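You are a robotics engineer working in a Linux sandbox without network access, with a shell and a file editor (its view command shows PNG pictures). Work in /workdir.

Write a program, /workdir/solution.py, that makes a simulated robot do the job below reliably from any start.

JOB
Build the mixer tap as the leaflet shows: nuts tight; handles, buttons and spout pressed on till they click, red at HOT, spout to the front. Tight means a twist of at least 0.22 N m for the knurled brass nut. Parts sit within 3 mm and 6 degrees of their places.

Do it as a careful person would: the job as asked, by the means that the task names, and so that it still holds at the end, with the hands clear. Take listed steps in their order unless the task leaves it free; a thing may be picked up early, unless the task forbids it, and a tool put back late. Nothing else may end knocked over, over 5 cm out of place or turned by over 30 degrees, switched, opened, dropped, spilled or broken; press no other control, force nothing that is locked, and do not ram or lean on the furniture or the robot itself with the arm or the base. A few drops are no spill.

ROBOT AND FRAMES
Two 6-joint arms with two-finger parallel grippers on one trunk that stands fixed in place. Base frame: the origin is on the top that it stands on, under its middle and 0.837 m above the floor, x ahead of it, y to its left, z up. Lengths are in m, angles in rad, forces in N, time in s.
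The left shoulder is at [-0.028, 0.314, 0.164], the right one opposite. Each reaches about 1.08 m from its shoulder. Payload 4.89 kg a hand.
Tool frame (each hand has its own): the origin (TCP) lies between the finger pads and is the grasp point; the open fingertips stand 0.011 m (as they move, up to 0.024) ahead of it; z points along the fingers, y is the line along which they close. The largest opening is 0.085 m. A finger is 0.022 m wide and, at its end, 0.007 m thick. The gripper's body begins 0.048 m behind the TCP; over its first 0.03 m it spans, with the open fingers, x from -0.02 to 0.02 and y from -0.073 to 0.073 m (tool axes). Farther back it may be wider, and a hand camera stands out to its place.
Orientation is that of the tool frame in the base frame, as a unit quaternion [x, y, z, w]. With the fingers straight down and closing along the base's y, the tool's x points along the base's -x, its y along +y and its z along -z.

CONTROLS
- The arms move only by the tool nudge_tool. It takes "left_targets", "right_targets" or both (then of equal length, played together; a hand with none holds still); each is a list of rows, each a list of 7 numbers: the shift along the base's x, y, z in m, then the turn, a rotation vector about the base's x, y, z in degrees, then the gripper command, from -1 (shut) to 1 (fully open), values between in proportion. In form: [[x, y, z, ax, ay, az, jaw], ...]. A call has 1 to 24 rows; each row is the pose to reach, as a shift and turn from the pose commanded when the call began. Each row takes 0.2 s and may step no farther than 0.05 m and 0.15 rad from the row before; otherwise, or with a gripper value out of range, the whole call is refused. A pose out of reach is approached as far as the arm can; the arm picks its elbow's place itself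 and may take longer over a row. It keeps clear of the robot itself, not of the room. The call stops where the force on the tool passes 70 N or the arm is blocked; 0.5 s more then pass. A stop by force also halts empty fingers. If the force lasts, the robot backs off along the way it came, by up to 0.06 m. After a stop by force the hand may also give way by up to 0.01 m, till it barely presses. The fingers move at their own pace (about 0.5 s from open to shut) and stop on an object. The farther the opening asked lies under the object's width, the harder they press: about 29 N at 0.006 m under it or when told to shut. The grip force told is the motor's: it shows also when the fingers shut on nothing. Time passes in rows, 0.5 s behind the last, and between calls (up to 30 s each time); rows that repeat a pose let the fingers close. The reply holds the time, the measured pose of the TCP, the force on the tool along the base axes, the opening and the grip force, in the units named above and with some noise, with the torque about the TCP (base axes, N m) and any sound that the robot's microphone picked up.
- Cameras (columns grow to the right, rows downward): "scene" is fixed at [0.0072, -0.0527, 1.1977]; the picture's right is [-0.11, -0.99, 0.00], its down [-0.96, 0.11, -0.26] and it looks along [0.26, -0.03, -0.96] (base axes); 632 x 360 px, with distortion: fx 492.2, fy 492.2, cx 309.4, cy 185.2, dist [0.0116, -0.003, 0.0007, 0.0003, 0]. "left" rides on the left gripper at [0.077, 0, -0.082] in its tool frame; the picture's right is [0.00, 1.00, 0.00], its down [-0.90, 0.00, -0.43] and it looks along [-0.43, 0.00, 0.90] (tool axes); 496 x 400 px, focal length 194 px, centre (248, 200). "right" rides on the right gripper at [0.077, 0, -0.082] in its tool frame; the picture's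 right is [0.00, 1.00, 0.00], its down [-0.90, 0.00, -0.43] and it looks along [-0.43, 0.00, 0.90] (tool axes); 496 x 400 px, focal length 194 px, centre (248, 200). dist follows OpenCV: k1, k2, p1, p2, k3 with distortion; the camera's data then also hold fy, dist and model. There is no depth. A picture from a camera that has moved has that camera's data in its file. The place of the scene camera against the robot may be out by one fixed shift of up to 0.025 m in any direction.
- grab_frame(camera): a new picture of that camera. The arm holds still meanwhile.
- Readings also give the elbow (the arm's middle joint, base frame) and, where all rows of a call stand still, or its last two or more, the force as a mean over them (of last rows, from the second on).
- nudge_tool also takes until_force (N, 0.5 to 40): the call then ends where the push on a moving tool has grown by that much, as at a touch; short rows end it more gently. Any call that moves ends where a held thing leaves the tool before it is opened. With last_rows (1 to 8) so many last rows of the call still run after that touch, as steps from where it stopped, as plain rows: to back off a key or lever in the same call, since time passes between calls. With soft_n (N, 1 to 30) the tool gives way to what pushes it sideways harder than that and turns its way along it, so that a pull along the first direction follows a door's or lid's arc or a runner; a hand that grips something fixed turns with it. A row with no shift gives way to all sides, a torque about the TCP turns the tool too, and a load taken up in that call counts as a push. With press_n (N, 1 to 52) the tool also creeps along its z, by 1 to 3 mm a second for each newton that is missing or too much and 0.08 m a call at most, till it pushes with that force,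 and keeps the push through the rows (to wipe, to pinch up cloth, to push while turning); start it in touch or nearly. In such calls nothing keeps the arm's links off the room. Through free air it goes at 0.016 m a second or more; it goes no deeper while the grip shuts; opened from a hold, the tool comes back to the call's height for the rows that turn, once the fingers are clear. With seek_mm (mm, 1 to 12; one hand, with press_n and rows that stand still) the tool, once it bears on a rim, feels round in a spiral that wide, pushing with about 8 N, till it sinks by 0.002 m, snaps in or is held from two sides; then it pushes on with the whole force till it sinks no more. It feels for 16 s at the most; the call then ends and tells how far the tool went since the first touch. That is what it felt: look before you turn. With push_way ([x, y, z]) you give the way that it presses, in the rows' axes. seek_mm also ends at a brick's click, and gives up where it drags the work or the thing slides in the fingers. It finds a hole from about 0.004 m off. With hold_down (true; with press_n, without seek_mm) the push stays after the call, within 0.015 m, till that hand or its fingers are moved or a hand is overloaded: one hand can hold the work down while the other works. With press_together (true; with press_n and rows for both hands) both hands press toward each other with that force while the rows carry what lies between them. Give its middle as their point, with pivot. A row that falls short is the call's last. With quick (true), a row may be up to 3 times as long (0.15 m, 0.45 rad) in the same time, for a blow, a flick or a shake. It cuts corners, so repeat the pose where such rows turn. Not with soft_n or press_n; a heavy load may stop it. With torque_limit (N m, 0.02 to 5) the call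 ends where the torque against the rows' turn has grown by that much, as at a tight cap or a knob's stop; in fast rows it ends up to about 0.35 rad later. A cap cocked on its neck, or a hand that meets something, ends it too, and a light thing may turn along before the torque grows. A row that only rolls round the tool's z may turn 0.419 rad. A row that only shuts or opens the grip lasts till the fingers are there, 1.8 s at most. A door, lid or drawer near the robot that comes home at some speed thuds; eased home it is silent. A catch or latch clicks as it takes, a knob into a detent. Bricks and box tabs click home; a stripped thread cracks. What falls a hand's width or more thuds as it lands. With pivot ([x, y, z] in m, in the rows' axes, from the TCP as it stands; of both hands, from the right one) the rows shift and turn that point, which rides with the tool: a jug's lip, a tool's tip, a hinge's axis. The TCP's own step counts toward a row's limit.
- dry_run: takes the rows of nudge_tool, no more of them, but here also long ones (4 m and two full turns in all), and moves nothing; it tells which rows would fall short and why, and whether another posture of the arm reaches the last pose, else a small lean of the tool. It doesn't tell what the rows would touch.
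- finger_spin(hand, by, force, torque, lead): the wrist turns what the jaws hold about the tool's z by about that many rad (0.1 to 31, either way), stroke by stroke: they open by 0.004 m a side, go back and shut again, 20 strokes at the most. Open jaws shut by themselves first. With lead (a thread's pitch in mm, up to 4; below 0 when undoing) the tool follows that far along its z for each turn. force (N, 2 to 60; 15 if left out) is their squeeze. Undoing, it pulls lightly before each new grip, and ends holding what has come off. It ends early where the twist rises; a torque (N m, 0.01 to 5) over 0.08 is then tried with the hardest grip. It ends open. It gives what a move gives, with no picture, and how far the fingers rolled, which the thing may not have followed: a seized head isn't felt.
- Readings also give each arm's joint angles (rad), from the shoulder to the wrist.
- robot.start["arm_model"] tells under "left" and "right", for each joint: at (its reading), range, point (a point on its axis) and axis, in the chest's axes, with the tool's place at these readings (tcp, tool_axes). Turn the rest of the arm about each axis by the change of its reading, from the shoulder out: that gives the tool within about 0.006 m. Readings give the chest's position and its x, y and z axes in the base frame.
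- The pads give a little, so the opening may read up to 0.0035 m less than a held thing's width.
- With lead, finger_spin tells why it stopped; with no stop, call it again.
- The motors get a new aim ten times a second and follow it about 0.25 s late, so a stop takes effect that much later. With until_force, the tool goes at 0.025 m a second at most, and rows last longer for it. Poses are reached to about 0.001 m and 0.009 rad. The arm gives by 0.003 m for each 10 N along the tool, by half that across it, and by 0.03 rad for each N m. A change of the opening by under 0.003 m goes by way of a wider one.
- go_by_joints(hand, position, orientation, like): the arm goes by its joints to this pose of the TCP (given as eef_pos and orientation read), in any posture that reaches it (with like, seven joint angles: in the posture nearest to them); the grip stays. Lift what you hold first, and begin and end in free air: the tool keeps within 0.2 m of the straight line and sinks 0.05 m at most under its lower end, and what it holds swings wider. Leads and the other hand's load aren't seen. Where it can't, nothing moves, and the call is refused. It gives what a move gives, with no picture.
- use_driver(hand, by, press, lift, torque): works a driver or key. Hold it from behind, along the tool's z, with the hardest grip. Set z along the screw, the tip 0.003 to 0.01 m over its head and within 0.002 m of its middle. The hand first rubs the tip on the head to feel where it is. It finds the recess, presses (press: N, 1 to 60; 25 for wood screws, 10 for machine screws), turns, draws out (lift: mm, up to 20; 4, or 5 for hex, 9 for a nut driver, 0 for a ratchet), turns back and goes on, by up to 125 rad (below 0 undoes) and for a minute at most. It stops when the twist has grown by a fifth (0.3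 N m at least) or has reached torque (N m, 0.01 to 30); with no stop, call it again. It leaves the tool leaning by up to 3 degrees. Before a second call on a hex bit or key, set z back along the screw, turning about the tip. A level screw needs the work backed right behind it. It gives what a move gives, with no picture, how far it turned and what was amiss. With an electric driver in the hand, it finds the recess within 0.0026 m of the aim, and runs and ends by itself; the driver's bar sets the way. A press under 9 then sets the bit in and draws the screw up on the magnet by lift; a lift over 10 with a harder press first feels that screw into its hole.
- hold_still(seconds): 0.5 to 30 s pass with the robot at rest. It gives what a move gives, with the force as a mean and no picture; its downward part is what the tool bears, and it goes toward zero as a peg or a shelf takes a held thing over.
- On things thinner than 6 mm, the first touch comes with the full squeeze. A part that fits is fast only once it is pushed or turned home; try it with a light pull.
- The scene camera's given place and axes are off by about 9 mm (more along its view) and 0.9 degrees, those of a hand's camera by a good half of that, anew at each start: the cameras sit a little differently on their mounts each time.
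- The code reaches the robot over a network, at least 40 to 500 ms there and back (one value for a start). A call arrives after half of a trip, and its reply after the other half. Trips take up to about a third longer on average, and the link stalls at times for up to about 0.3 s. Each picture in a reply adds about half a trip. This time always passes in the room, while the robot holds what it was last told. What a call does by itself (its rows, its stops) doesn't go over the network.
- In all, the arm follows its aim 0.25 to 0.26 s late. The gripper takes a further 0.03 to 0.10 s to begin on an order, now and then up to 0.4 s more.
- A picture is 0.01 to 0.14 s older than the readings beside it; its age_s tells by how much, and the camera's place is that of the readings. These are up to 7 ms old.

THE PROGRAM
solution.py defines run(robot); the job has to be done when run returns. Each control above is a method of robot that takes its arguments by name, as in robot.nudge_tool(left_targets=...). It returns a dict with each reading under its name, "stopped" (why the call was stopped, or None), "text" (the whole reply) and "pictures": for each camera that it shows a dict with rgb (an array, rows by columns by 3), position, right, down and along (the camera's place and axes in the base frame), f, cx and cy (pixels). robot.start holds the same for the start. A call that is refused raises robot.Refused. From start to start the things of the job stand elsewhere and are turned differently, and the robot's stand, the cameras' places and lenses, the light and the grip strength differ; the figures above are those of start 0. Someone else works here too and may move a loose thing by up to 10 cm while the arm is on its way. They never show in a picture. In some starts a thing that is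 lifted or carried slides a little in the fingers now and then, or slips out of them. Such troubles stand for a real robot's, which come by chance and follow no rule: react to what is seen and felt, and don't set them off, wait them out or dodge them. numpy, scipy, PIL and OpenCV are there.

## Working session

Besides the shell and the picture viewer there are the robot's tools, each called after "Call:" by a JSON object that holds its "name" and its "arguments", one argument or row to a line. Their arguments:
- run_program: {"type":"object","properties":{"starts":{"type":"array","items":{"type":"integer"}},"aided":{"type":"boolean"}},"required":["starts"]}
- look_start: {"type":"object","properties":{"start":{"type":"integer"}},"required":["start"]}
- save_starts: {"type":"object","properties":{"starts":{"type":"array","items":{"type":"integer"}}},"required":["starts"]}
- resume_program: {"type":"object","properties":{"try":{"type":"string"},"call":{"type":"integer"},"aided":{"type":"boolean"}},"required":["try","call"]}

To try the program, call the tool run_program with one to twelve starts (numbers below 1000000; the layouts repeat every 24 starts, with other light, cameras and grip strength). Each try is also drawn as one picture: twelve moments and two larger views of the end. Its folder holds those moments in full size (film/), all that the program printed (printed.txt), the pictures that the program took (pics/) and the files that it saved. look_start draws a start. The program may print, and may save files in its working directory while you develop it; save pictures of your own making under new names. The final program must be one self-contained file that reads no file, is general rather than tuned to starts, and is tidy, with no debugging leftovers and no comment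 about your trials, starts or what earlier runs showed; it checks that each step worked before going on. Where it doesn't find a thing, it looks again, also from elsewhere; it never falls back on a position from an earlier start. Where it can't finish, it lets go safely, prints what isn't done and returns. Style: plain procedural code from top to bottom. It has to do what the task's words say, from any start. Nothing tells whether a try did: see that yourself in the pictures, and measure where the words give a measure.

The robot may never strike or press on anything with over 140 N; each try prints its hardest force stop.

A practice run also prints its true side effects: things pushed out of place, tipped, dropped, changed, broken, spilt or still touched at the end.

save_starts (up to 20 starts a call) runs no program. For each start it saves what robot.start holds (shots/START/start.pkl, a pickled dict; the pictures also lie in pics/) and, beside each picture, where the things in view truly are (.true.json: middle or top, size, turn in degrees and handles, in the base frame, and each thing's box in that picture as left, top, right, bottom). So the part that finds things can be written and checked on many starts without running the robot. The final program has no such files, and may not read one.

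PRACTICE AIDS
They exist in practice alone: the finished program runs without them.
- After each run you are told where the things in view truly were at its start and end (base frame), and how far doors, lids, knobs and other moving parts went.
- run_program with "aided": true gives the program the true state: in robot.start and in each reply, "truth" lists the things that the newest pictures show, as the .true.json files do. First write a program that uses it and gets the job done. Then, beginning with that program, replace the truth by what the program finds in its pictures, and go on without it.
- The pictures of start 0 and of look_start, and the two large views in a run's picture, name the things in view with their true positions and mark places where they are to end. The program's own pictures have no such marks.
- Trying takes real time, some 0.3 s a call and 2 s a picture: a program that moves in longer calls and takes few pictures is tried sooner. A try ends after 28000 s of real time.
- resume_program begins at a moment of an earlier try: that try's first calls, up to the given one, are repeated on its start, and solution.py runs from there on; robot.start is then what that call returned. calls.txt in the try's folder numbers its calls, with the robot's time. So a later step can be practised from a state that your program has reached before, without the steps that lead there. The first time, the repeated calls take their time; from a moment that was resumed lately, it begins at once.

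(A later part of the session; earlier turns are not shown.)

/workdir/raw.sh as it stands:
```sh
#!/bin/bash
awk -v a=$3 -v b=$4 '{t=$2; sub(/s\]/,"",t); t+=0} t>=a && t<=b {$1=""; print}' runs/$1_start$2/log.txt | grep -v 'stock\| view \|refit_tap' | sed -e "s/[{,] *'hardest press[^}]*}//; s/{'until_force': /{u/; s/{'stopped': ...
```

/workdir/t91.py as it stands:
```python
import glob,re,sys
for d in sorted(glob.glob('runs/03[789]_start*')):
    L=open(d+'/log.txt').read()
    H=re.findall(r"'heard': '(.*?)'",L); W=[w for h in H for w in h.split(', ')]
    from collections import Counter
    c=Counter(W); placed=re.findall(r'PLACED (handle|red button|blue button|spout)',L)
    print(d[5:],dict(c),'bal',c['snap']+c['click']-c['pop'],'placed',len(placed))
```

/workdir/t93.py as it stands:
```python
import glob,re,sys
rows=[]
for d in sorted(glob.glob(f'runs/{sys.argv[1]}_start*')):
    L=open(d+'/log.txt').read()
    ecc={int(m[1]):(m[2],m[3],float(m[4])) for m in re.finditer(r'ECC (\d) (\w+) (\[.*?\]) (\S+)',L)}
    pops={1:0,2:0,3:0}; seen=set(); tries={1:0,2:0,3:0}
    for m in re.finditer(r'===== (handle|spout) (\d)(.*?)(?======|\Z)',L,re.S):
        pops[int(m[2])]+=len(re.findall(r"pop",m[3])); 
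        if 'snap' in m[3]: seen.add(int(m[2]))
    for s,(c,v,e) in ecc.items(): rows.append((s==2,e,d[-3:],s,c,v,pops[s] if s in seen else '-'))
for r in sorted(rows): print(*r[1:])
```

Call:
{"name": "run_program", "arguments": {
  "starts": [840,842,843,844,847,851,855,856,858,859,861,863],
  "aided": true
}}

```text
start 840: the program ran to its end; ended at 1462 s after 862 calls; force stops 0; side effects: none; picture: runs/041_start840/film.png
truly, at the start (base frame, m): mixer body middle [0.263, -0.042, 0.028], turned 22.0 degrees; orange seal middle [0.248, -0.285, 0.022], turned -90.0 degrees; orange seal middle [0.248, -0.345, 0.022], turned -90.0 degrees; orange seal middle [0.248, -0.405, 0.022], turned -90.0 degrees; valve cartridge middle [0.498, -0.222, 0.026], turned -35.0 degrees; bell cover middle [0.216, -0.222, 0.017], turned 90.0 degrees; valve cartridge middle [0.497, -0.554, 0.026], turned -127.0 degrees; bell cover middle [0.474, -0.154, 0.017], turned 55.0 degrees; riser pipe middle [0.443, -0.38, 0.061], turned -90.0 degrees; coil spring middle [0.512, -0.439, 0.03], turned -122.0 degrees; black collar middle [0.188, -0.553, 0.005], turned 112.0 degrees; knurled brass nut middle [0.437, -0.073, 0.007], turned 94.0 degrees; knurled brass nut middle [0.295, -0.439, 0.017], turned 117.0 degrees; knurled brass nut middle [0.189, -0.38, 0.007], turned -123.0 degrees; cross handle middle [0.378, -0.441, 0.025], turned -90.0 degrees; red button middle [0.248, -0.465, 0.024], turned -90.0 degrees
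truly, at the end (base frame, m): mixer body middle [0.263, -0.042, 0.028], turned 23.0 degrees; bell cover middle [0.193, -0.071, 0.063], turned 90.0 degrees; bell cover middle [0.333, -0.012, 0.063], turned 55.0 degrees; riser pipe middle [0.263, -0.043, 0.099], turned -30.0 degrees; coil spring middle [0.263, -0.044, 0.093], turned -54.0 degrees; black collar middle [0.262, -0.042, 0.128], turned -128.0 degrees; knurled brass nut middle [0.263, -0.042, 0.056], turned -95.0 degrees; cross handle middle [0.333, -0.013, 0.096], turned 22.0 degrees; red button middle [0.193, -0.072, 0.11], turned -74.0 degrees; cross handle middle [0.193, -0.072, 0.096], turned 23.0 degrees; blue button middle [0.333, -0.013, 0.11], turned 46.0 degrees; swan neck middle [0.283, -0.089, 0.196], turned 23.0 degrees; tap nozzle middle [0.541, 0.318, 0.211], turned to -0.0 degrees (shut 0.0, open 28.0); checked cloth middle [0.262, 0.213, 0.01]; tap hose middle [0.645, 0.311, 0.346], turned to -0.0 degrees (shut 0.0, open 22.0); tap spout middle [0.699, 0.304, 0.238], turned to -0.0 degrees (shut 0.0, open 60.0)
truly, parts that move: tap nozzle turns from 0 (shut) to 28 (open) degrees: -0 at the start, -0 to -0 on the way, -0 at the end; tap hose turns from 0 (shut) to 22 (open) degrees: -0 at the start, -0 to -0 on the way, -0 at the end; tap spout turns from 0 (shut) to 60 (open) degrees: -0 at the start, -0 to -0 on the way, -0 at the end
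The tap is built.

start 842: the program ran to its end; ended at 1764 s after 839 calls; force stops 0; side effects: none; picture: runs/041_start842/film.png
truly, at the start (base frame, m): mixer body middle [0.421, -0.139, 0.028], turned 76.0 degrees; orange seal middle [0.232, -0.343, 0.022], turned -87.0 degrees; orange seal middle [0.235, -0.403, 0.022], turned -87.0 degrees; orange seal middle [0.238, -0.463, 0.022], turned -87.0 degrees; valve cartridge middle [0.215, -0.261, 0.026], turned -130.0 degrees; bell cover middle [0.299, -0.342, 0.027], turned -16.0 degrees; valve cartridge middle [0.514, -0.586, 0.026], turned -26.0 degrees; bell cover middle [0.366, -0.415, 0.027], turned -87.0 degrees; riser pipe middle [0.432, -0.427, 0.061], turned -87.0 degrees; coil spring middle [0.282, -0.573, 0.04], turned 15.0 degrees; black collar middle [0.513, -0.339, 0.005], turned 45.0 degrees; knurled brass nut middle [0.505, -0.394, 0.007], turned -96.0 degrees; knurled brass nut middle [0.205, -0.636, 0.007], turned -154.0 degrees; knurled brass nut middle [0.304, -0.463, 0.017], turned -87.0 degrees; cross handle middle [0.37, -0.491, 0.025], turned -87.0 degrees; red button middle [0.242, -0.522, 0.024], turned -87.0 degrees
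truly, at the end (base frame, m): mixer body middle [0.42, -0.139, 0.028], turned 76.0 degrees; orange seal middle [0.419, -0.141, 0.045], turned -67.0 degrees; orange seal middle [0.439, -0.065, 0.045], turned -59.0 degrees; valve cartridge middle [0.401, -0.213, 0.074], turned -115.0 degrees; bell cover middle [0.439, -0.066, 0.063], turned 58.0 degrees; bell cover middle [0.401, -0.212, 0.063], turned -56.0 degrees; riser pipe middle [0.42, -0.14, 0.099], turned -43.0 degrees; coil spring middle [0.42, -0.14, 0.093], turned 90.0 degrees; black collar middle [0.42, -0.14, 0.128], turned 74.0 degrees; knurled brass nut middle [0.401, -0.213, 0.056], turned -82.0 degrees; knurled brass nut middle [0.42, -0.139, 0.056], turned -66.0 degrees; knurled brass nut middle [0.439, -0.066, 0.056], turned -26.0 degrees; cross handle middle [0.401, -0.213, 0.096], turned -14.0 degrees; red button middle [0.401, -0.213, 0.11], turned -43.0 degrees; cross handle middle [0.439, -0.066, 0.096], turned -14.0 degrees; blue button middle [0.439, -0.066, 0.11], turned 15.0 degrees
truly, parts that move: tap nozzle turns from 0 (shut) to 28 (open) degrees: -0 at the start, -0 to -0 on the way, -0 at the end
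The tap is built.

start 843: the program ran to its end; ended at 1594 s after 936 calls; force stops 0; side effects: none; picture: runs/041_start843/film.png
truly, at the start (base frame, m): mixer body middle [0.344, -0.124, 0.028], turned 93.0 degrees; orange seal middle [0.247, -0.335, 0.022], turned -90.0 degrees; orange seal middle [0.247, -0.395, 0.022], turned -90.0 degrees; orange seal middle [0.247, -0.455, 0.022], turned -90.0 degrees; valve cartridge middle [0.502, -0.279, 0.026], turned 123.0 degrees; bell cover middle [0.202, -0.247, 0.017], turned 163.0 degrees; valve cartridge middle [0.514, -0.519, 0.026], turned -118.0 degrees; bell cover middle [0.459, -0.199, 0.017], turned -105.0 degrees; riser pipe middle [0.442, -0.43, 0.061], turned -90.0 degrees; coil spring middle [0.495, -0.461, 0.03], turned -178.0 degrees; black collar middle [0.38, -0.383, 0.015], turned 108.0 degrees; knurled brass nut middle [0.405, -0.3, 0.016], turned 158.0 degrees; knurled brass nut middle [0.29, -0.626, 0.007], turned 141.0 degrees; knurled brass nut middle [0.503, -0.383, 0.007], turned -17.0 degrees; cross handle middle [0.377, -0.491, 0.025], turned -90.0 degrees; red button middle [0.247, -0.515, 0.024], turned -90.0 degrees
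truly, at the end (base frame, m): mixer body middle [0.342, -0.125, 0.028], turned 93.0 degrees; bell cover middle [0.339, -0.048, 0.063], turned -167.0 degrees; valve cartridge middle [0.339, -0.049, 0.074], turned -60.0 degrees; bell cover middle [0.346, -0.2, 0.063], turned -90.0 degrees; riser pipe middle [0.343, -0.125, 0.099], turned -46.0 degrees; coil spring middle [0.343, -0.126, 0.093], turned -119.0 degrees; black collar middle [0.342, -0.125, 0.128], turned 155.0 degrees; knurled brass nut middle [0.342, -0.125, 0.056], turned -106.0 degrees; cross handle middle [0.339, -0.049, 0.096], turned 3.0 degrees; red button middle [0.346, -0.201, 0.11], turned -16.0 degrees; cross handle middle [0.346, -0.201, 0.096], turned 3.0 degrees; blue button middle [0.339, -0.049, 0.11], turned -9.0 degrees; swan neck middle [0.394, -0.122, 0.196], turned 93.0 degrees; tap nozzle middle [0.541, 0.268, 0.211], turned to -0.0 degrees (shut 0.0, open 28.0); checked cloth middle [0.262, 0.163, 0.01]; tap hose middle [0.645, 0.261, 0.346], turned to -0.0 degrees (shut 0.0, open 22.0)
truly, parts that move: tap nozzle turns from 0 (shut) to 28 (open) degrees: -0 at the start, -0 to -0 on the way, -0 at the end; tap hose turns from 0 (shut) to 22 (open) degrees: -0 at the start, -0 to -0 on the way, -0 at the end
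The tap is built.

start 844: the program ran to its end; ended at 1642 s after 889 calls; force stops 0; side effects: none; picture: runs/041_start844/film.png
truly, at the start (base frame, m): mixer body middle [0.322, -0.103, 0.028], turned -94.0 degrees; orange seal middle [0.197, -0.285, 0.022], turned -90.0 degrees; orange seal middle [0.197, -0.345, 0.022], turned -90.0 degrees; orange seal middle [0.197, -0.405, 0.022], turned -90.0 degrees; valve cartridge middle [0.343, -0.343, 0.036], turned 101.0 degrees; bell cover middle [0.162, -0.132, 0.017], turned 42.0 degrees; valve cartridge middle [0.476, -0.521, 0.026], turned -138.0 degrees; bell cover middle [0.429, -0.121, 0.017], turned -86.0 degrees; riser pipe middle [0.392, -0.38, 0.061], turned -90.0 degrees; coil spring middle [0.168, -0.582, 0.03], turned 147.0 degrees; black collar middle [0.288, -0.586, 0.005], turned -102.0 degrees; knurled brass nut middle [0.427, -0.23, 0.007], turned -90.0 degrees; knurled brass nut middle [0.452, -0.302, 0.007], turned 0.0 degrees; knurled brass nut middle [0.478, -0.417, 0.007], turned 179.0 degrees; cross handle middle [0.327, -0.441, 0.025], turned -90.0 degrees; cross handle middle [0.327, -0.52, 0.025], turned -90.0 degrees
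truly, at the end (base frame, m): mixer body middle [0.321, -0.103, 0.028], turned -95.0 degrees; orange seal middle [0.321, -0.104, 0.045], turned -72.0 degrees; orange seal middle [0.315, -0.177, 0.045], turned -64.0 degrees; valve cartridge middle [0.327, -0.027, 0.074], turned 115.0 degrees; bell cover middle [0.314, -0.179, 0.063], turned 13.0 degrees; bell cover middle [0.327, -0.027, 0.063], turned -56.0 degrees; coil spring middle [0.32, -0.102, 0.093], turned -78.0 degrees; knurled brass nut middle [0.327, -0.027, 0.056], turned -76.0 degrees; knurled brass nut middle [0.321, -0.103, 0.056], turned -135.0 degrees; cross handle middle [0.327, -0.027, 0.096], turned -4.0 degrees; red button middle [0.327, -0.027, 0.11], turned 30.0 degrees; cross handle middle [0.315, -0.179, 0.096], turned -5.0 degrees; blue button middle [0.315, -0.179, 0.11], turned -1.0 degrees; swan neck middle [0.27, -0.099, 0.196], turned -94.0 degrees; tap nozzle middle [0.491, 0.318, 0.211], turned to -0.0 degrees (shut 0.0, open 28.0); checked cloth middle [0.212, 0.213, 0.01]
truly, parts that move: tap nozzle turns from 0 (shut) to 28 (open) degrees: -0 at the start, -0 to -0 on the way, -0 at the end
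The tap is built.

start 847: the program ran to its end; ended at 1770 s after 884 calls; force stops 0; side effects: none; picture: runs/041_start847/film.png
truly, at the start (base frame, m): mixer body middle [0.423, -0.061, 0.028], turned -59.0 degrees; orange seal middle [0.248, -0.235, 0.022], turned -90.0 degrees; orange seal middle [0.248, -0.295, 0.022], turned -90.0 degrees; orange seal middle [0.248, -0.355, 0.022], turned -90.0 degrees; valve cartridge middle [0.274, -0.002, 0.026], turned -45.0 degrees; bell cover middle [0.378, -0.24, 0.027], turned -90.0 degrees; valve cartridge middle [0.509, -0.305, 0.026], turned 50.0 degrees; bell cover middle [0.513, -0.491, 0.017], turned -128.0 degrees; riser pipe middle [0.443, -0.33, 0.061], turned -90.0 degrees; coil spring middle [0.192, -0.3, 0.03], turned 8.0 degrees; black collar middle [0.19, -0.393, 0.005], turned -54.0 degrees; knurled brass nut middle [0.215, -0.124, 0.007], turned -103.0 degrees; knurled brass nut middle [0.495, -0.372, 0.007], turned -127.0 degrees; knurled brass nut middle [0.211, -0.528, 0.007], turned -39.0 degrees; cross handle middle [0.387, -0.399, 0.025], turned 174.0 degrees; red button middle [0.248, -0.415, 0.024], turned -90.0 degrees
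truly, at the end (base frame, m): mixer body middle [0.422, -0.061, 0.028], turned -59.0 degrees; bell cover middle [0.383, 0.005, 0.063], turned -60.0 degrees; bell cover middle [0.462, -0.125, 0.063], turned -83.0 degrees; coil spring middle [0.422, -0.062, 0.093], turned 38.0 degrees; black collar middle [0.423, -0.06, 0.128], turned -23.0 degrees; knurled brass nut middle [0.422, -0.061, 0.056], turned 3.0 degrees; cross handle middle [0.383, 0.004, 0.096], turned -149.0 degrees; red button middle [0.383, 0.004, 0.11], turned -28.0 degrees; cross handle middle [0.462, -0.126, 0.096], turned -149.0 degrees; blue button middle [0.462, -0.126, 0.11], turned -90.0 degrees; swan neck middle [0.379, -0.088, 0.196], turned -58.0 degrees; checked cloth middle [0.262, 0.263, 0.01]; tap nozzle middle [0.541, 0.368, 0.211], turned to -0.0 degrees (shut 0.0, open 28.0); tap hose middle [0.645, 0.361, 0.346], turned to -0.0 degrees (shut 0.0, open 22.0); tap spout middle [0.699, 0.354, 0.238], turned to -0.0 degrees (shut 0.0, open 60.0)
truly, parts that move: tap nozzle turns from 0 (shut) to 28 (open) degrees: -0 at the start, -0 to -0 on the way, -0 at the end; tap hose turns from 0 (shut) to 22 (open) degrees: -0 at the start, -0 to -0 on the way, -0 at the end; tap spout turns from 0 (shut) to 60 (open) degrees: -0 at the start, -0 to -0 on the way, -0 at the end
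The tap is built.

start 851: the program ran to its end; ended at 1610 s after 900 calls; force stops 0; side effects: none; picture: runs/041_start851/film.png
truly, at the start (base frame, m): mixer body middle [0.248, 0.023, 0.028], turned -175.0 degrees; orange seal middle [0.247, -0.235, 0.022], turned -90.0 degrees; orange seal middle [0.247, -0.295, 0.022], turned -90.0 degrees; orange seal middle [0.247, -0.355, 0.022], turned -90.0 degrees; valve cartridge middle [0.36, -0.082, 0.026], turned -88.0 degrees; bell cover middle [0.456, 0.03, 0.017], turned 128.0 degrees; valve cartridge middle [0.502, -0.373, 0.026], turned -21.0 degrees; bell cover middle [0.377, -0.315, 0.027], turned -90.0 degrees; riser pipe middle [0.442, -0.33, 0.061], turned -90.0 degrees; coil spring middle [0.197, -0.445, 0.03], turned 22.0 degrees; black collar middle [0.531, -0.439, 0.005], turned -123.0 degrees; knurled brass nut middle [0.472, -0.257, 0.017], turned 69.0 degrees; knurled brass nut middle [0.204, -0.304, 0.014], turned 76.0 degrees; knurled brass nut middle [0.207, -0.119, 0.007], turned -111.0 degrees; cross handle middle [0.377, -0.391, 0.025], turned -90.0 degrees; red button middle [0.247, -0.415, 0.024], turned -90.0 degrees
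truly, at the end (base frame, m): mixer body middle [0.247, 0.025, 0.028], turned -175.0 degrees; bell cover middle [0.171, 0.019, 0.063], turned 113.0 degrees; bell cover middle [0.323, 0.031, 0.063], turned -60.0 degrees; riser pipe middle [0.247, 0.025, 0.099], turned -90.0 degrees; coil spring middle [0.247, 0.025, 0.093], turned 71.0 degrees; black collar middle [0.247, 0.025, 0.128], turned 134.0 degrees; knurled brass nut middle [0.247, 0.025, 0.056], turned 104.0 degrees; cross handle middle [0.323, 0.031, 0.096], turned -85.0 degrees; red button middle [0.323, 0.031, 0.11], turned -60.0 degrees; cross handle middle [0.171, 0.019, 0.096], turned 5.0 degrees; blue button middle [0.171, 0.019, 0.11], turned -75.0 degrees; swan neck middle [0.242, 0.076, 0.196], turned -174.0 degrees; checked cloth middle [0.262, 0.263, 0.01]; tap nozzle middle [0.541, 0.368, 0.211], turned to -0.0 degrees (shut 0.0, open 28.0); tap hose middle [0.645, 0.361, 0.346], turned to -0.0 degrees (shut 0.0, open 22.0); tap lever middle [0.659, 0.355, 0.123], turned to 0.0 degrees (shut 0.0, open 90.0)
truly, parts that move: tap nozzle turns from 0 (shut) to 28 (open) degrees: -0 at the start, -0 to -0 on the way, -0 at the end; tap hose turns from 0 (shut) to 22 (open) degrees: -0 at the start, -0 to -0 on the way, -0 at the end; tap lever turns from 0 (shut) to 90 (open) degrees: 0 at the start, 0 to 0 on the way, 0 at the end
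The tap is built.

start 855: the program ran to its end; ended at 2205 s after 1142 calls; force stops 0; side effects: none; picture: runs/041_start855/film.png
truly, at the start (base frame, m): mixer body middle [0.287, -0.129, 0.028], turned -98.0 degrees; valve cartridge middle [0.188, -0.289, 0.026], turned -57.0 degrees; bell cover middle [0.502, -0.36, 0.017], turned -63.0 degrees; valve cartridge middle [0.488, -0.517, 0.027], turned 93.0 degrees; bell cover middle [0.186, -0.477, 0.017], turned 131.0 degrees; riser pipe middle [0.443, -0.43, 0.061], turned -90.0 degrees; coil spring middle [0.31, -0.486, 0.04], turned 65.0 degrees; black collar middle [0.205, -0.396, 0.011], turned 53.0 degrees; knurled brass nut middle [0.497, -0.463, 0.007], turned 63.0 degrees; knurled brass nut middle [0.459, -0.208, 0.007], turned -141.0 degrees; knurled brass nut middle [0.347, -0.632, 0.007], turned 88.0 degrees; cross handle middle [0.377, -0.491, 0.025], turned -90.0 degrees; red button middle [0.248, -0.515, 0.024], turned -90.0 degrees; cross handle middle [0.377, -0.57, 0.025], turned -90.0 degrees; blue button middle [0.247, -0.575, 0.024], turned -90.0 degrees; swan neck middle [0.443, -0.534, 0.072], turned 0.0 degrees
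truly, at the end (base frame, m): mixer body middle [0.286, -0.129, 0.028], turned -98.0 degrees; bell cover middle [0.297, -0.054, 0.063], turned -18.0 degrees; bell cover middle [0.275, -0.204, 0.063], turned 151.0 degrees; riser pipe middle [0.286, -0.13, 0.099], turned -29.0 degrees; coil spring middle [0.286, -0.129, 0.093], turned 148.0 degrees; black collar middle [0.286, -0.13, 0.128], turned 77.0 degrees; knurled brass nut middle [0.286, -0.129, 0.056], turned 160.0 degrees; cross handle middle [0.297, -0.054, 0.096], turned -8.0 degrees; red button middle [0.297, -0.054, 0.11], turned -39.0 degrees; cross handle middle [0.275, -0.205, 0.096], turned -8.0 degrees; blue button middle [0.275, -0.205, 0.11], turned -15.0 degrees; swan neck middle [0.235, -0.122, 0.196], turned -99.0 degrees; tap nozzle middle [0.541, 0.268, 0.211], turned to -0.0 degrees (shut 0.0, open 28.0); checked cloth middle [0.262, 0.163, 0.01]; tap hose middle [0.645, 0.261, 0.346], turned to -0.0 degrees (shut 0.0, open 22.0); tap lever middle [0.659, 0.256, 0.123], turned to 0.0 degrees (shut 0.0, open 90.0)
truly, parts that move: tap nozzle turns from 0 (shut) to 28 (open) degrees: -0 at the start, -0 to -0 on the way, -0 at the end; tap lever turns from 0 (shut) to 90 (open) degrees: 0 at the start, 0 to 0 on the way, 0 at the end; tap spout turns from 0 (shut) to 60 (open) degrees: -0 at the start, -0 to -0 on the way, -0 at the end; top counter drawer slides from 0 (shut) to 380 (open) mm: 0 at the start, 0 to 0 on the way, 0 at the end; tap hose turns from 0 (shut) to 22 (open) degrees: -0 at the start, -0 to -0 on the way, -0 at the end
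The tap is built.

start 856: the program ran to its end; ended at 1942 s after 1116 calls; force stops 0; side effects: none; picture: runs/041_start856/film.png
truly, at the start (base frame, m): mixer body middle [0.212, -0.005, 0.028], turned -171.0 degrees; orange seal middle [0.247, -0.235, 0.022], turned -90.0 degrees; orange seal middle [0.247, -0.295, 0.022], turned -90.0 degrees; orange seal middle [0.247, -0.355, 0.022], turned -90.0 degrees; valve cartridge middle [0.418, -0.103, 0.026], turned -41.0 degrees; bell cover middle [0.484, -0.005, 0.017], turned 58.0 degrees; valve cartridge middle [0.437, -0.173, 0.026], turned 34.0 degrees; bell cover middle [0.507, -0.461, 0.017], turned 110.0 degrees; riser pipe middle [0.442, -0.33, 0.061], turned -90.0 degrees; coil spring middle [0.184, -0.488, 0.012], turned 95.0 degrees; black collar middle [0.189, -0.277, 0.005], turned -134.0 degrees; knurled brass nut middle [0.239, -0.164, 0.007], turned 25.0 degrees; knurled brass nut middle [0.493, -0.314, 0.007], turned -38.0 degrees; knurled brass nut middle [0.384, -0.156, 0.007], turned 88.0 degrees; cross handle middle [0.377, -0.391, 0.025], turned -90.0 degrees; red button middle [0.247, -0.415, 0.024], turned -90.0 degrees
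truly, at the end (base frame, m): mixer body middle [0.211, -0.003, 0.028], turned -171.0 degrees; bell cover middle [0.286, 0.008, 0.063], turned 74.0 degrees; bell cover middle [0.135, -0.015, 0.063], turned 77.0 degrees; coil spring middle [0.21, -0.004, 0.093], turned -131.0 degrees; black collar middle [0.211, -0.003, 0.128], turned -120.0 degrees; knurled brass nut middle [0.211, -0.003, 0.056], turned 5.0 degrees; cross handle middle [0.286, 0.009, 0.096], turned 9.0 degrees; red button middle [0.286, 0.009, 0.11], turned -60.0 degrees; cross handle middle [0.136, -0.015, 0.096], turned 9.0 degrees; blue button middle [0.136, -0.015, 0.11], turned 173.0 degrees; swan neck middle [0.203, 0.048, 0.196], turned -171.0 degrees; checked cloth middle [0.262, 0.263, 0.01]; tap nozzle middle [0.541, 0.368, 0.211], turned to -0.0 degrees (shut 0.0, open 28.0); tap hose middle [0.645, 0.361, 0.346], turned to -0.0 degrees (shut 0.0, open 22.0); tap lever middle [0.659, 0.355, 0.123], turned to 0.0 degrees (shut 0.0, open 90.0); tap spout middle [0.699, 0.354, 0.238], turned to -0.0 degrees (shut 0.0, open 60.0)
truly, parts that move: tap nozzle turns from 0 (shut) to 28 (open) degrees: -0 at the start, -0 to -0 on the way, -0 at the end; tap hose turns from 0 (shut) to 22 (open) degrees: -0 at the start, -0 to -0 on the way, -0 at the end; tap lever turns from 0 (shut) to 90 (open) degrees: 0 at the start, 0 to 0 on the way, 0 at the end; tap spout turns from 0 (shut) to 60 (open) degrees: -0 at the start, -0 to -0 on the way, -0 at the end
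The tap is built.

start 858: the program ran to its end; ended at 1625 s after 974 calls; force stops 0; side effects: none; picture: runs/041_start858/film.png
truly, at the start (base frame, m): mixer body middle [0.289, -0.072, 0.028], turned -43.0 degrees; orange seal middle [0.247, -0.335, 0.022], turned -90.0 degrees; orange seal middle [0.247, -0.395, 0.022], turned -90.0 degrees; orange seal middle [0.247, -0.455, 0.022], turned -90.0 degrees; valve cartridge middle [0.19, -0.383, 0.026], turned -130.0 degrees; bell cover middle [0.294, -0.251, 0.017], turned 50.0 degrees; valve cartridge middle [0.288, -0.328, 0.036], turned 65.0 degrees; bell cover middle [0.215, -0.252, 0.017], turned 74.0 degrees; riser pipe middle [0.442, -0.43, 0.061], turned -90.0 degrees; coil spring middle [0.327, -0.431, 0.04], turned -17.0 degrees; black collar middle [0.564, -0.51, 0.005], turned -125.0 degrees; knurled brass nut middle [0.495, -0.479, 0.007], turned 134.0 degrees; knurled brass nut middle [0.473, -0.256, 0.007], turned 120.0 degrees; knurled brass nut middle [0.474, -0.364, 0.017], turned 172.0 degrees; cross handle middle [0.377, -0.491, 0.025], turned -90.0 degrees; red button middle [0.247, -0.515, 0.024], turned -90.0 degrees
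truly, at the end (base frame, m): mixer body middle [0.288, -0.073, 0.028], turned -43.0 degrees; valve cartridge middle [0.344, -0.125, 0.074], turned -99.0 degrees; bell cover middle [0.233, -0.022, 0.063], turned 80.0 degrees; valve cartridge middle [0.233, -0.022, 0.074], turned 80.0 degrees; bell cover middle [0.344, -0.125, 0.063], turned 90.0 degrees; riser pipe middle [0.288, -0.073, 0.099], turned -29.0 degrees; coil spring middle [0.289, -0.073, 0.093], turned 38.0 degrees; black collar middle [0.289, -0.074, 0.128], turned -66.0 degrees; knurled brass nut middle [0.288, -0.073, 0.056], turned 160.0 degrees; cross handle middle [0.232, -0.021, 0.096], turned -43.0 degrees; red button middle [0.232, -0.021, 0.11], turned 16.0 degrees; cross handle middle [0.344, -0.125, 0.096], turned -43.0 degrees; swan neck middle [0.254, -0.111, 0.196], turned -42.0 degrees; tap nozzle middle [0.541, 0.268, 0.211], turned to -0.0 degrees (shut 0.0, open 28.0); checked cloth middle [0.262, 0.163, 0.01]; tap hose middle [0.645, 0.261, 0.346], turned to -0.0 degrees (shut 0.0, open 22.0)
truly, parts that move: tap nozzle turns from 0 (shut) to 28 (open) degrees: -0 at the start, -0 to -0 on the way, -0 at the end; tap hose turns from 0 (shut) to 22 (open) degrees: -0 at the start, -0 to -0 on the way, -0 at the end
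The tap is built.

start 859: the program ran to its end; ended at 1483 s after 886 calls; force stops 0; side effects: none; picture: runs/041_start859/film.png
truly, at the start (base frame, m): mixer body middle [0.371, -0.144, 0.028], turned 2.0 degrees; orange seal middle [0.247, -0.455, 0.022], turned -90.0 degrees; bell cover middle [0.185, -0.552, 0.017], turned -100.0 degrees; valve cartridge middle [0.459, -0.349, 0.036], turned 90.0 degrees; bell cover middle [0.498, -0.275, 0.017], turned -72.0 degrees; riser pipe middle [0.442, -0.43, 0.061], turned -90.0 degrees; coil spring middle [0.497, -0.481, 0.03], turned 75.0 degrees; black collar middle [0.56, -0.488, 0.005], turned -11.0 degrees; knurled brass nut middle [0.192, -0.466, 0.007], turned 136.0 degrees; knurled brass nut middle [0.287, -0.627, 0.007], turned 12.0 degrees; knurled brass nut middle [0.366, -0.308, 0.017], turned -24.0 degrees; cross handle middle [0.377, -0.491, 0.025], turned -90.0 degrees; red button middle [0.247, -0.515, 0.024], turned -90.0 degrees; cross handle middle [0.377, -0.57, 0.025], turned -90.0 degrees; blue button middle [0.247, -0.575, 0.024], turned -90.0 degrees; swan neck middle [0.442, -0.534, 0.072], turned 0.0 degrees
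truly, at the end (base frame, m): mixer body middle [0.371, -0.145, 0.028], turned 2.0 degrees; orange seal middle [0.37, -0.145, 0.045], turned -54.0 degrees; valve cartridge middle [0.446, -0.142, 0.074], turned -166.0 degrees; bell cover middle [0.446, -0.143, 0.063], turned -9.0 degrees; valve cartridge middle [0.295, -0.148, 0.074], turned 89.0 degrees; bell cover middle [0.295, -0.147, 0.063], turned -43.0 degrees; coil spring middle [0.371, -0.145, 0.093], turned 118.0 degrees; black collar middle [0.371, -0.144, 0.128], turned 33.0 degrees; knurled brass nut middle [0.371, -0.145, 0.056], turned -169.0 degrees; knurled brass nut middle [0.295, -0.147, 0.056], turned -8.0 degrees; cross handle middle [0.295, -0.147, 0.096], turned 2.0 degrees; red button middle [0.295, -0.147, 0.11], turned -31.0 degrees; cross handle middle [0.447, -0.142, 0.096], turned 2.0 degrees; swan neck middle [0.372, -0.196, 0.196], turned 2.0 degrees; tap nozzle middle [0.541, 0.268, 0.211], turned to -0.0 degrees (shut 0.0, open 28.0); checked cloth middle [0.262, 0.163, 0.01]
truly, parts that move: tap nozzle turns from 0 (shut) to 28 (open) degrees: -0 at the start, -0 to -0 on the way, -0 at the end; tap lever turns from 0 (shut) to 90 (open) degrees: 0 at the start, 0 to 0 on the way, 0 at the end
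The tap is built.

start 861: the program ran to its end; ended at 2601 s after 1398 calls; force stops 0; side effects: none; picture: runs/041_start861/film.png
truly, at the start (base frame, m): mixer body middle [0.357, -0.038, 0.028], turned -97.0 degrees; orange seal middle [0.247, -0.235, 0.022], turned -90.0 degrees; orange seal middle [0.247, -0.355, 0.022], turned -90.0 degrees; valve cartridge middle [0.22, -0.181, 0.026], turned -52.0 degrees; bell cover middle [0.465, -0.194, 0.023], turned 91.0 degrees; valve cartridge middle [0.508, -0.257, 0.026], turned 168.0 degrees; bell cover middle [0.512, -0.433, 0.017], turned 115.0 degrees; riser pipe middle [0.442, -0.33, 0.061], turned -90.0 degrees; coil spring middle [0.504, -0.509, 0.03], turned -144.0 degrees; black collar middle [0.456, -0.536, 0.005], turned 164.0 degrees; knurled brass nut middle [0.185, -0.293, 0.007], turned -132.0 degrees; knurled brass nut middle [0.227, -0.123, 0.007], turned -179.0 degrees; knurled brass nut middle [0.186, -0.367, 0.007], turned 30.0 degrees; cross handle middle [0.377, -0.391, 0.025], turned -90.0 degrees; red button middle [0.247, -0.415, 0.024], turned -90.0 degrees; cross handle middle [0.377, -0.47, 0.025], turned -90.0 degrees
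truly, at the end (base frame, m): mixer body middle [0.355, -0.037, 0.028], turned -97.0 degrees; bell cover middle [0.365, 0.038, 0.063], turned 99.0 degrees; bell cover middle [0.346, -0.113, 0.063], turned 130.0 degrees; riser pipe middle [0.355, -0.037, 0.099], turned 24.0 degrees; coil spring middle [0.354, -0.037, 0.093], turned -86.0 degrees; black collar middle [0.355, -0.036, 0.128], turned -119.0 degrees; knurled brass nut middle [0.355, -0.037, 0.056], turned 56.0 degrees; cross handle middle [0.364, 0.038, 0.096], turned -7.0 degrees; red button middle [0.364, 0.038, 0.11], turned -72.0 degrees; cross handle middle [0.346, -0.113, 0.096], turned -7.0 degrees; blue button middle [0.346, -0.113, 0.11], turned -102.0 degrees; swan neck middle [0.542, -0.377, 0.01], turned 144.0 degrees; blue parts board middle [0.344, -0.359, 0.022], turned -87.0 degrees; checked cloth middle [0.262, 0.263, 0.01]; tap nozzle middle [0.541, 0.368, 0.211], turned to -0.0 degrees (shut 0.0, open 28.0); mixer tap leaflet middle [0.652, -0.107, 0.133], turned -89.0 degrees
truly, parts that move: tap nozzle turns from 0 (shut) to 28 (open) degrees: -0 at the start, -0 to -0 on the way, -0 at the end
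CRASH

start 863: the program ran to its end; ended at 1678 s after 883 calls; force stops 0; side effects: none; picture: runs/041_start863/film.png
truly, at the start (base frame, m): mixer body middle [0.318, -0.111, 0.028], turned 7.0 degrees; orange seal middle [0.247, -0.335, 0.022], turned -90.0 degrees; orange seal middle [0.247, -0.455, 0.022], turned -90.0 degrees; valve cartridge middle [0.488, -0.555, 0.027], turned 150.0 degrees; bell cover middle [0.424, -0.22, 0.017], turned 4.0 degrees; valve cartridge middle [0.506, -0.385, 0.026], turned 110.0 degrees; bell cover middle [0.377, -0.415, 0.027], turned -90.0 degrees; riser pipe middle [0.442, -0.43, 0.061], turned -90.0 degrees; coil spring middle [0.389, -0.64, 0.03], turned -59.0 degrees; black collar middle [0.504, -0.227, 0.005], turned 180.0 degrees; knurled brass nut middle [0.213, -0.249, 0.007], turned 75.0 degrees; knurled brass nut middle [0.314, -0.236, 0.007], turned 157.0 degrees; knurled brass nut middle [0.198, -0.575, 0.012], turned 157.0 degrees; cross handle middle [0.377, -0.491, 0.025], turned -90.0 degrees; red button middle [0.247, -0.515, 0.024], turned -90.0 degrees; cross handle middle [0.377, -0.57, 0.025], turned -90.0 degrees
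truly, at the end (base frame, m): mixer body middle [0.317, -0.111, 0.028], turned 8.0 degrees; valve cartridge middle [0.392, -0.1, 0.074], turned -151.0 degrees; bell cover middle [0.392, -0.101, 0.063], turned 19.0 degrees; bell cover middle [0.241, -0.121, 0.063], turned -30.0 degrees; riser pipe middle [0.317, -0.111, 0.099], turned -29.0 degrees; coil spring middle [0.316, -0.11, 0.093], turned 15.0 degrees; black collar middle [0.318, -0.111, 0.128], turned -150.0 degrees; knurled brass nut middle [0.392, -0.1, 0.056], turned 71.0 degrees; knurled brass nut middle [0.242, -0.121, 0.056], turned 155.0 degrees; knurled brass nut middle [0.317, -0.111, 0.056], turned -114.0 degrees; cross handle middle [0.242, -0.121, 0.096], turned 8.0 degrees; red button middle [0.242, -0.121, 0.11], turned -31.0 degrees; cross handle middle [0.392, -0.1, 0.096], turned 8.0 degrees; blue button middle [0.392, -0.1, 0.11], turned 0.0 degrees; swan neck middle [0.324, -0.162, 0.196], turned 8.0 degrees; tap nozzle middle [0.541, 0.268, 0.211], turned to -0.0 degrees (shut 0.0, open 28.0)
truly, parts that move: tap nozzle turns from 0 (shut) to 28 (open) degrees: -0 at the start, -0 to -0 on the way, -0 at the end; top counter drawer slides from 0 (shut) to 380 (open) mm: 0 at the start, 0 to 0 on the way, 0 at the end
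The tap is built.
```

```bash
cd /workdir; for d in runs/041_start*; do echo "== ${d#*start}"; grep "TROUBLE\|Error CAUGHT\|TOPPLE\|plan pin\|DRAG\|PUT ASIDE" $d/log.txt | cut -c1-130 | head -24; done; python3 t93.py 041 | tail -40
```

```text
== 840
[352 568s] TROUBLE a part slipped out of the fingers
== 842
== 843
[635 1128s] TROUBLE a part slipped out of the fingers
[676 1191s] plan pin right lean 0 [0. 0.] open 21 tilt 0 [ 385.3 -471.    10. ] world -0 -0 ('RELAY', array([ 338. , -372. ,   57.
[686 1204s] TROUBLE the fingers did not get the handle
[700 1227s] plan pin right lean 0 [0. 0.] open 21 tilt 0 [ 384.9 -470.9   10. ] world -0 -0 ('RELAY', array([ 338. , -372. ,   57.
== 844
== 847
[664 1342s] plan pin right lean 0 [0. 0.] open 21 tilt 0 [ 392.5 -494.5   10. ] world -0 -0 ('RELAY', array([ 338. , -156. ,   47.
== 851
[793 1425s] TROUBLE a part slipped out of the fingers
== 855
[720 1400s] TROUBLE something is in the way of the hand
[835 1624s] TROUBLE the cover does not go down to its seat
[842 1632s] TROUBLE the cover has shifted too far in the fingers
[842 1632s] PUT ASIDE
== 856
[586 1023s] TROUBLE the cover has shifted too far in the fingers
[586 1023s] PUT ASIDE
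[687 1204s] plan pin right lean 0 [0. 0.] open 21 tilt 0 [ 377.9 -490.4   10. ] world -0 -0 ('RELAY', array([ 374. , -156. ,   47.
[794 1382s] TROUBLE a part slipped out of the fingers
== 858
[746 1258s] TROUBLE the handle does not go down to its seat
[747 1260s] PUT ASIDE
== 859
== 861
[36 64s] TROUBLE the right arm was held up on its way
[70 137s] TROUBLE the fingers did not get the seal
[240 385s] TROUBLE something is in the way of the riser
[249 395s] TROUBLE something is in the way of the riser
[258 406s] TROUBLE something is in the way of the riser
[259 407s] PUT ASIDE
[764 1380s] TROUBLE the cover is not where it was
[1055 1894s] TROUBLE a part slipped out of the fingers
[1071 1922s] DRAG ('spout', 480, -388, 17, 93) [40.  0.  0.]
[1098 1998s] DRAG ('spout', 506, -388, 17, 93) [37.  15.3  0. ]
[1122 2045s] DRAG ('spout', 509, -387, 15, 94) [37.  15.3  0. ]
[1145 2086s] DRAG ('spout', 526, -378, 14, 95) [40.  0.  0.]
[1170 2134s] DRAG ('spout', 529, -379, 15, 96) [37.  15.3  0. ]
[1196 2204s] DRAG ('spout', 537, -379, 11, 91) [37.  15.3  0. ]
[1220 2247s] TROUBLE no spout can be got hold of
[1290 2367s] DRAG ('spout', 536, -379, 11, 92) [37.  15.3  0. ]
[1318 2451s] DRAG ('spout', 537, -378, 11, 92) [37.  15.3  0. ]
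[1344 2498s] DRAG ('spout', 540, -378, 11, 91) [28.3 28.3  0. ]
[1368 2542s] DRAG ('spout', 542, -376, 11, 92) [28.3 28.3  0. ]
[1394 2587s] DRAG ('spout', 542, -377, 11, 92) [28.3 28.3  0. ]
== 863
0.07 847 3 True [ 0.03 -0.06] 0
0.09 840 1 True [-0.06 -0.06] 0
0.13 856 1 True [-0.11 -0.07] 0
0.14 844 1 True [0.12 0.08] 0
0.16 851 1 True [ 0.16 -0.01] 0
0.17 847 1 True [ 0.15 -0.08] 0
0.17 858 3 True [0.17 0.05] 0
0.22 855 1 True [-0.17 -0.14] 0
0.27 843 3 True [ 0.07 -0.26] 0
0.27 859 1 True [ 0.1  -0.25] 0
0.29 840 3 True [ 0.28 -0.08] 0
0.36 855 3 True [-0.3  -0.21] 0
0.39 843 1 True [-0.39 -0.08] 0
0.42 863 3 True [-0.01  0.42] 0
0.43 859 3 True [0.42 0.06] 0
0.44 842 1 True [0.44 0.02] 0
0.44 863 1 True [0.29 0.33] 0
0.5 861 1 True [ 0.31 -0.4 ] 0
0.54 861 3 True [ 0.01 -0.54] 0
0.56 844 3 True [-0.37 -0.42] 0
0.6 842 3 True [0.52 0.31] 0
0.61 851 3 True [0.58 0.19] 0
0.7 858 1 True [0.64 0.3 ] 0
0.77 856 3 True [0.25 0.72] 0
```

```bash
cd /workdir && python3 t91.py 2>/dev/null | tail -12 | cut -c1-150; grep -c "pop" runs/041_*/log.txt | tr '\n' ' '; echo; ./raw.sh 041 861 1865 1925 200 | grep -v "colour\|   view" | cut -c1-230; ls runs/041_start861/film | tail -5
```

```text
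039_start600 {'snap': 5, 'pop': 1} bal 4 placed 4
039_start602 {'snap': 5} bal 5 placed 5
039_start603 {'snap': 17, 'pop': 12} bal 5 placed 5
039_start604 {'snap': 9, 'pop': 4} bal 5 placed 5
039_start611 {'snap': 5} bal 5 placed 5
039_start615 {'snap': 20, 'pop': 16, 'thud': 3} bal 4 placed 4
039_start618 {'snap': 19, 'pop': 16} bal 3 placed 5
039_start619 {'snap': 14, 'pop': 11} bal 3 placed 5
039_start620 {'snap': 5} bal 5 placed 5
039_start621 {'snap': 5} bal 5 placed 5
039_start622 {'snap': 8, 'pop': 3} bal 5 placed 5
039_start623 {'snap': 51, 'pop': 47} bal 4 placed 4
runs/041_start840/log.txt:0 runs/041_start842/log.txt:0 runs/041_start843/log.txt:0 runs/041_start844/log.txt:0 runs/041_start847/log.txt:0 runs/041_start851/log.txt:0 runs/041_start855/log.txt:0 runs/041_start856/log.txt:0 runs/041_start858/log.txt:0 runs/041_start859/log.txt:0 runs/041_start861/log.txt:0 runs/041_start863/log.txt:0 
1865s] R 3 [354.8 -36.1 169.9] F [1.3 -2.8 0.1] w 0.028
1870s] R 24 {u3.5} [355.5 -36.2 149.5] F [1.0 0.2 1.0] w 0.028 foot [-0.1 1.2 123.2] TOUCH21
1870s] seated foot [-0.1 1.2 123.2] clicked False
1871s] R 1 [355.2 -36. 150. ] F [0.3 -2.6 -0.9] w 0.028
1872s] R 2 [355.4 -35.6 149.8] F [-0.9 -0.3 -0.1] w 0.037
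1874s] R 2 [355.3 -35.7 189.4] F [-0.1 0.4 0.1] w 0.037
1875s] shows_seated True collar 1 score 0.71 dz 1.8 col 0.61
1875s] PLACED collar TRUTH-est [-0.7 1.1 -0.5] tilt 0 yaw -119.0
1875s] ===== spout 2
1875s] plan spout R lean 0 [0. 0.] open 30 tilt 0 [442.9 -381.8 10. ] world -0 -0 seat
1878s] R 10 [444.4 -382. 157.6] F [0.1 -0.3 -0.1] w 0.0301
1880s] closer [0.7 0.1 0. ]
1881s] R 1 [444.4 -382. 157.6] F [0.1 0.1 -0.3] w 0.0301
1885s] R 16 {u5} [443.7 -381. 95.5] F [-0.6 -0.1 0.0] w 0.0301
1886s] R 3 {u5} [442.5 -381.1 87. ] F [0.3 0.4 0.4] w 0.0301
1887s] R 2 [443.7 -381.9 86.1] F [0.0 -0.2 0.0] w 0.0301
1889s] R 2 [443.7 -382. 86.1] F [0.9 -1.8 0.6] w 0.016
1890s] R 5 [443.3 -382.2 106.7] F [0.4 0.0 -1.7] w 0.016
1890s] load [-0.2 0. 76.1] [-0.0027 -0. -1. ] w 16.0
1891s] R 1 [442.4 -382. 130.4] F [0.4 -0.1 -1.0] w 0.016
1894s] R 19 [458.6 -231.8 132.2] F [-0.8 0.0 -0.7] w 0.0 {'stopped': 'stopped in row 10 (right hand): the held thing L the tool; the commanded pose is now the measured one'}
1894s] TROUBLE a part slipped out of the fingers
1896s] R 2 [458.5 -232.3 132.5] F [-0.2 0.2 -0.1] w 0.0299
1897s] R 3 [458. -231.3 196.8] F [-0.2 0.6 0.3] w 0.0299
1897s] LOOK ROUND [458.6 -231.8 0. ]
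1898s] R 2 [430.7 -262.5 189.6] F [-0.3 -0.3 0.4] w 0.0299
1903s] R 14 [488.3 -259.1 189.1] F [0.3 -0.6 -0.6] w 0.0299
1909s] R 18 [488.2 -234.4 190.1] F [0.6 -0.5 -0.6] w 0.0299
1914s] R 18 [486.4 -206.9 190.6] F [0.3 -0.5 0.1] w 0.0299
1915s] R 4 [484.6 -201.8 190.4] F [0.0 0.1 0.5] w 0.0299
1920s] R 14 [429.6 -204.6 190.2] F [-0.6 0.3 0.2] w 0.0299
1922s] found 4 [('1.38' 'spout' 480 -388 17 93 '') ('0.79' 'spout' 333 -544 31 87 '')]
1922s] nearest (('spout' 480 -388 17 93) '')
1922s] ===== spout 2
1922s] DRAG ('spout' 480 -388 17 93) [40. 0. 0.]
07_1051s.png
08_1292s.png
09_1767s.png
10_2176s.png
11_2601s.png
```

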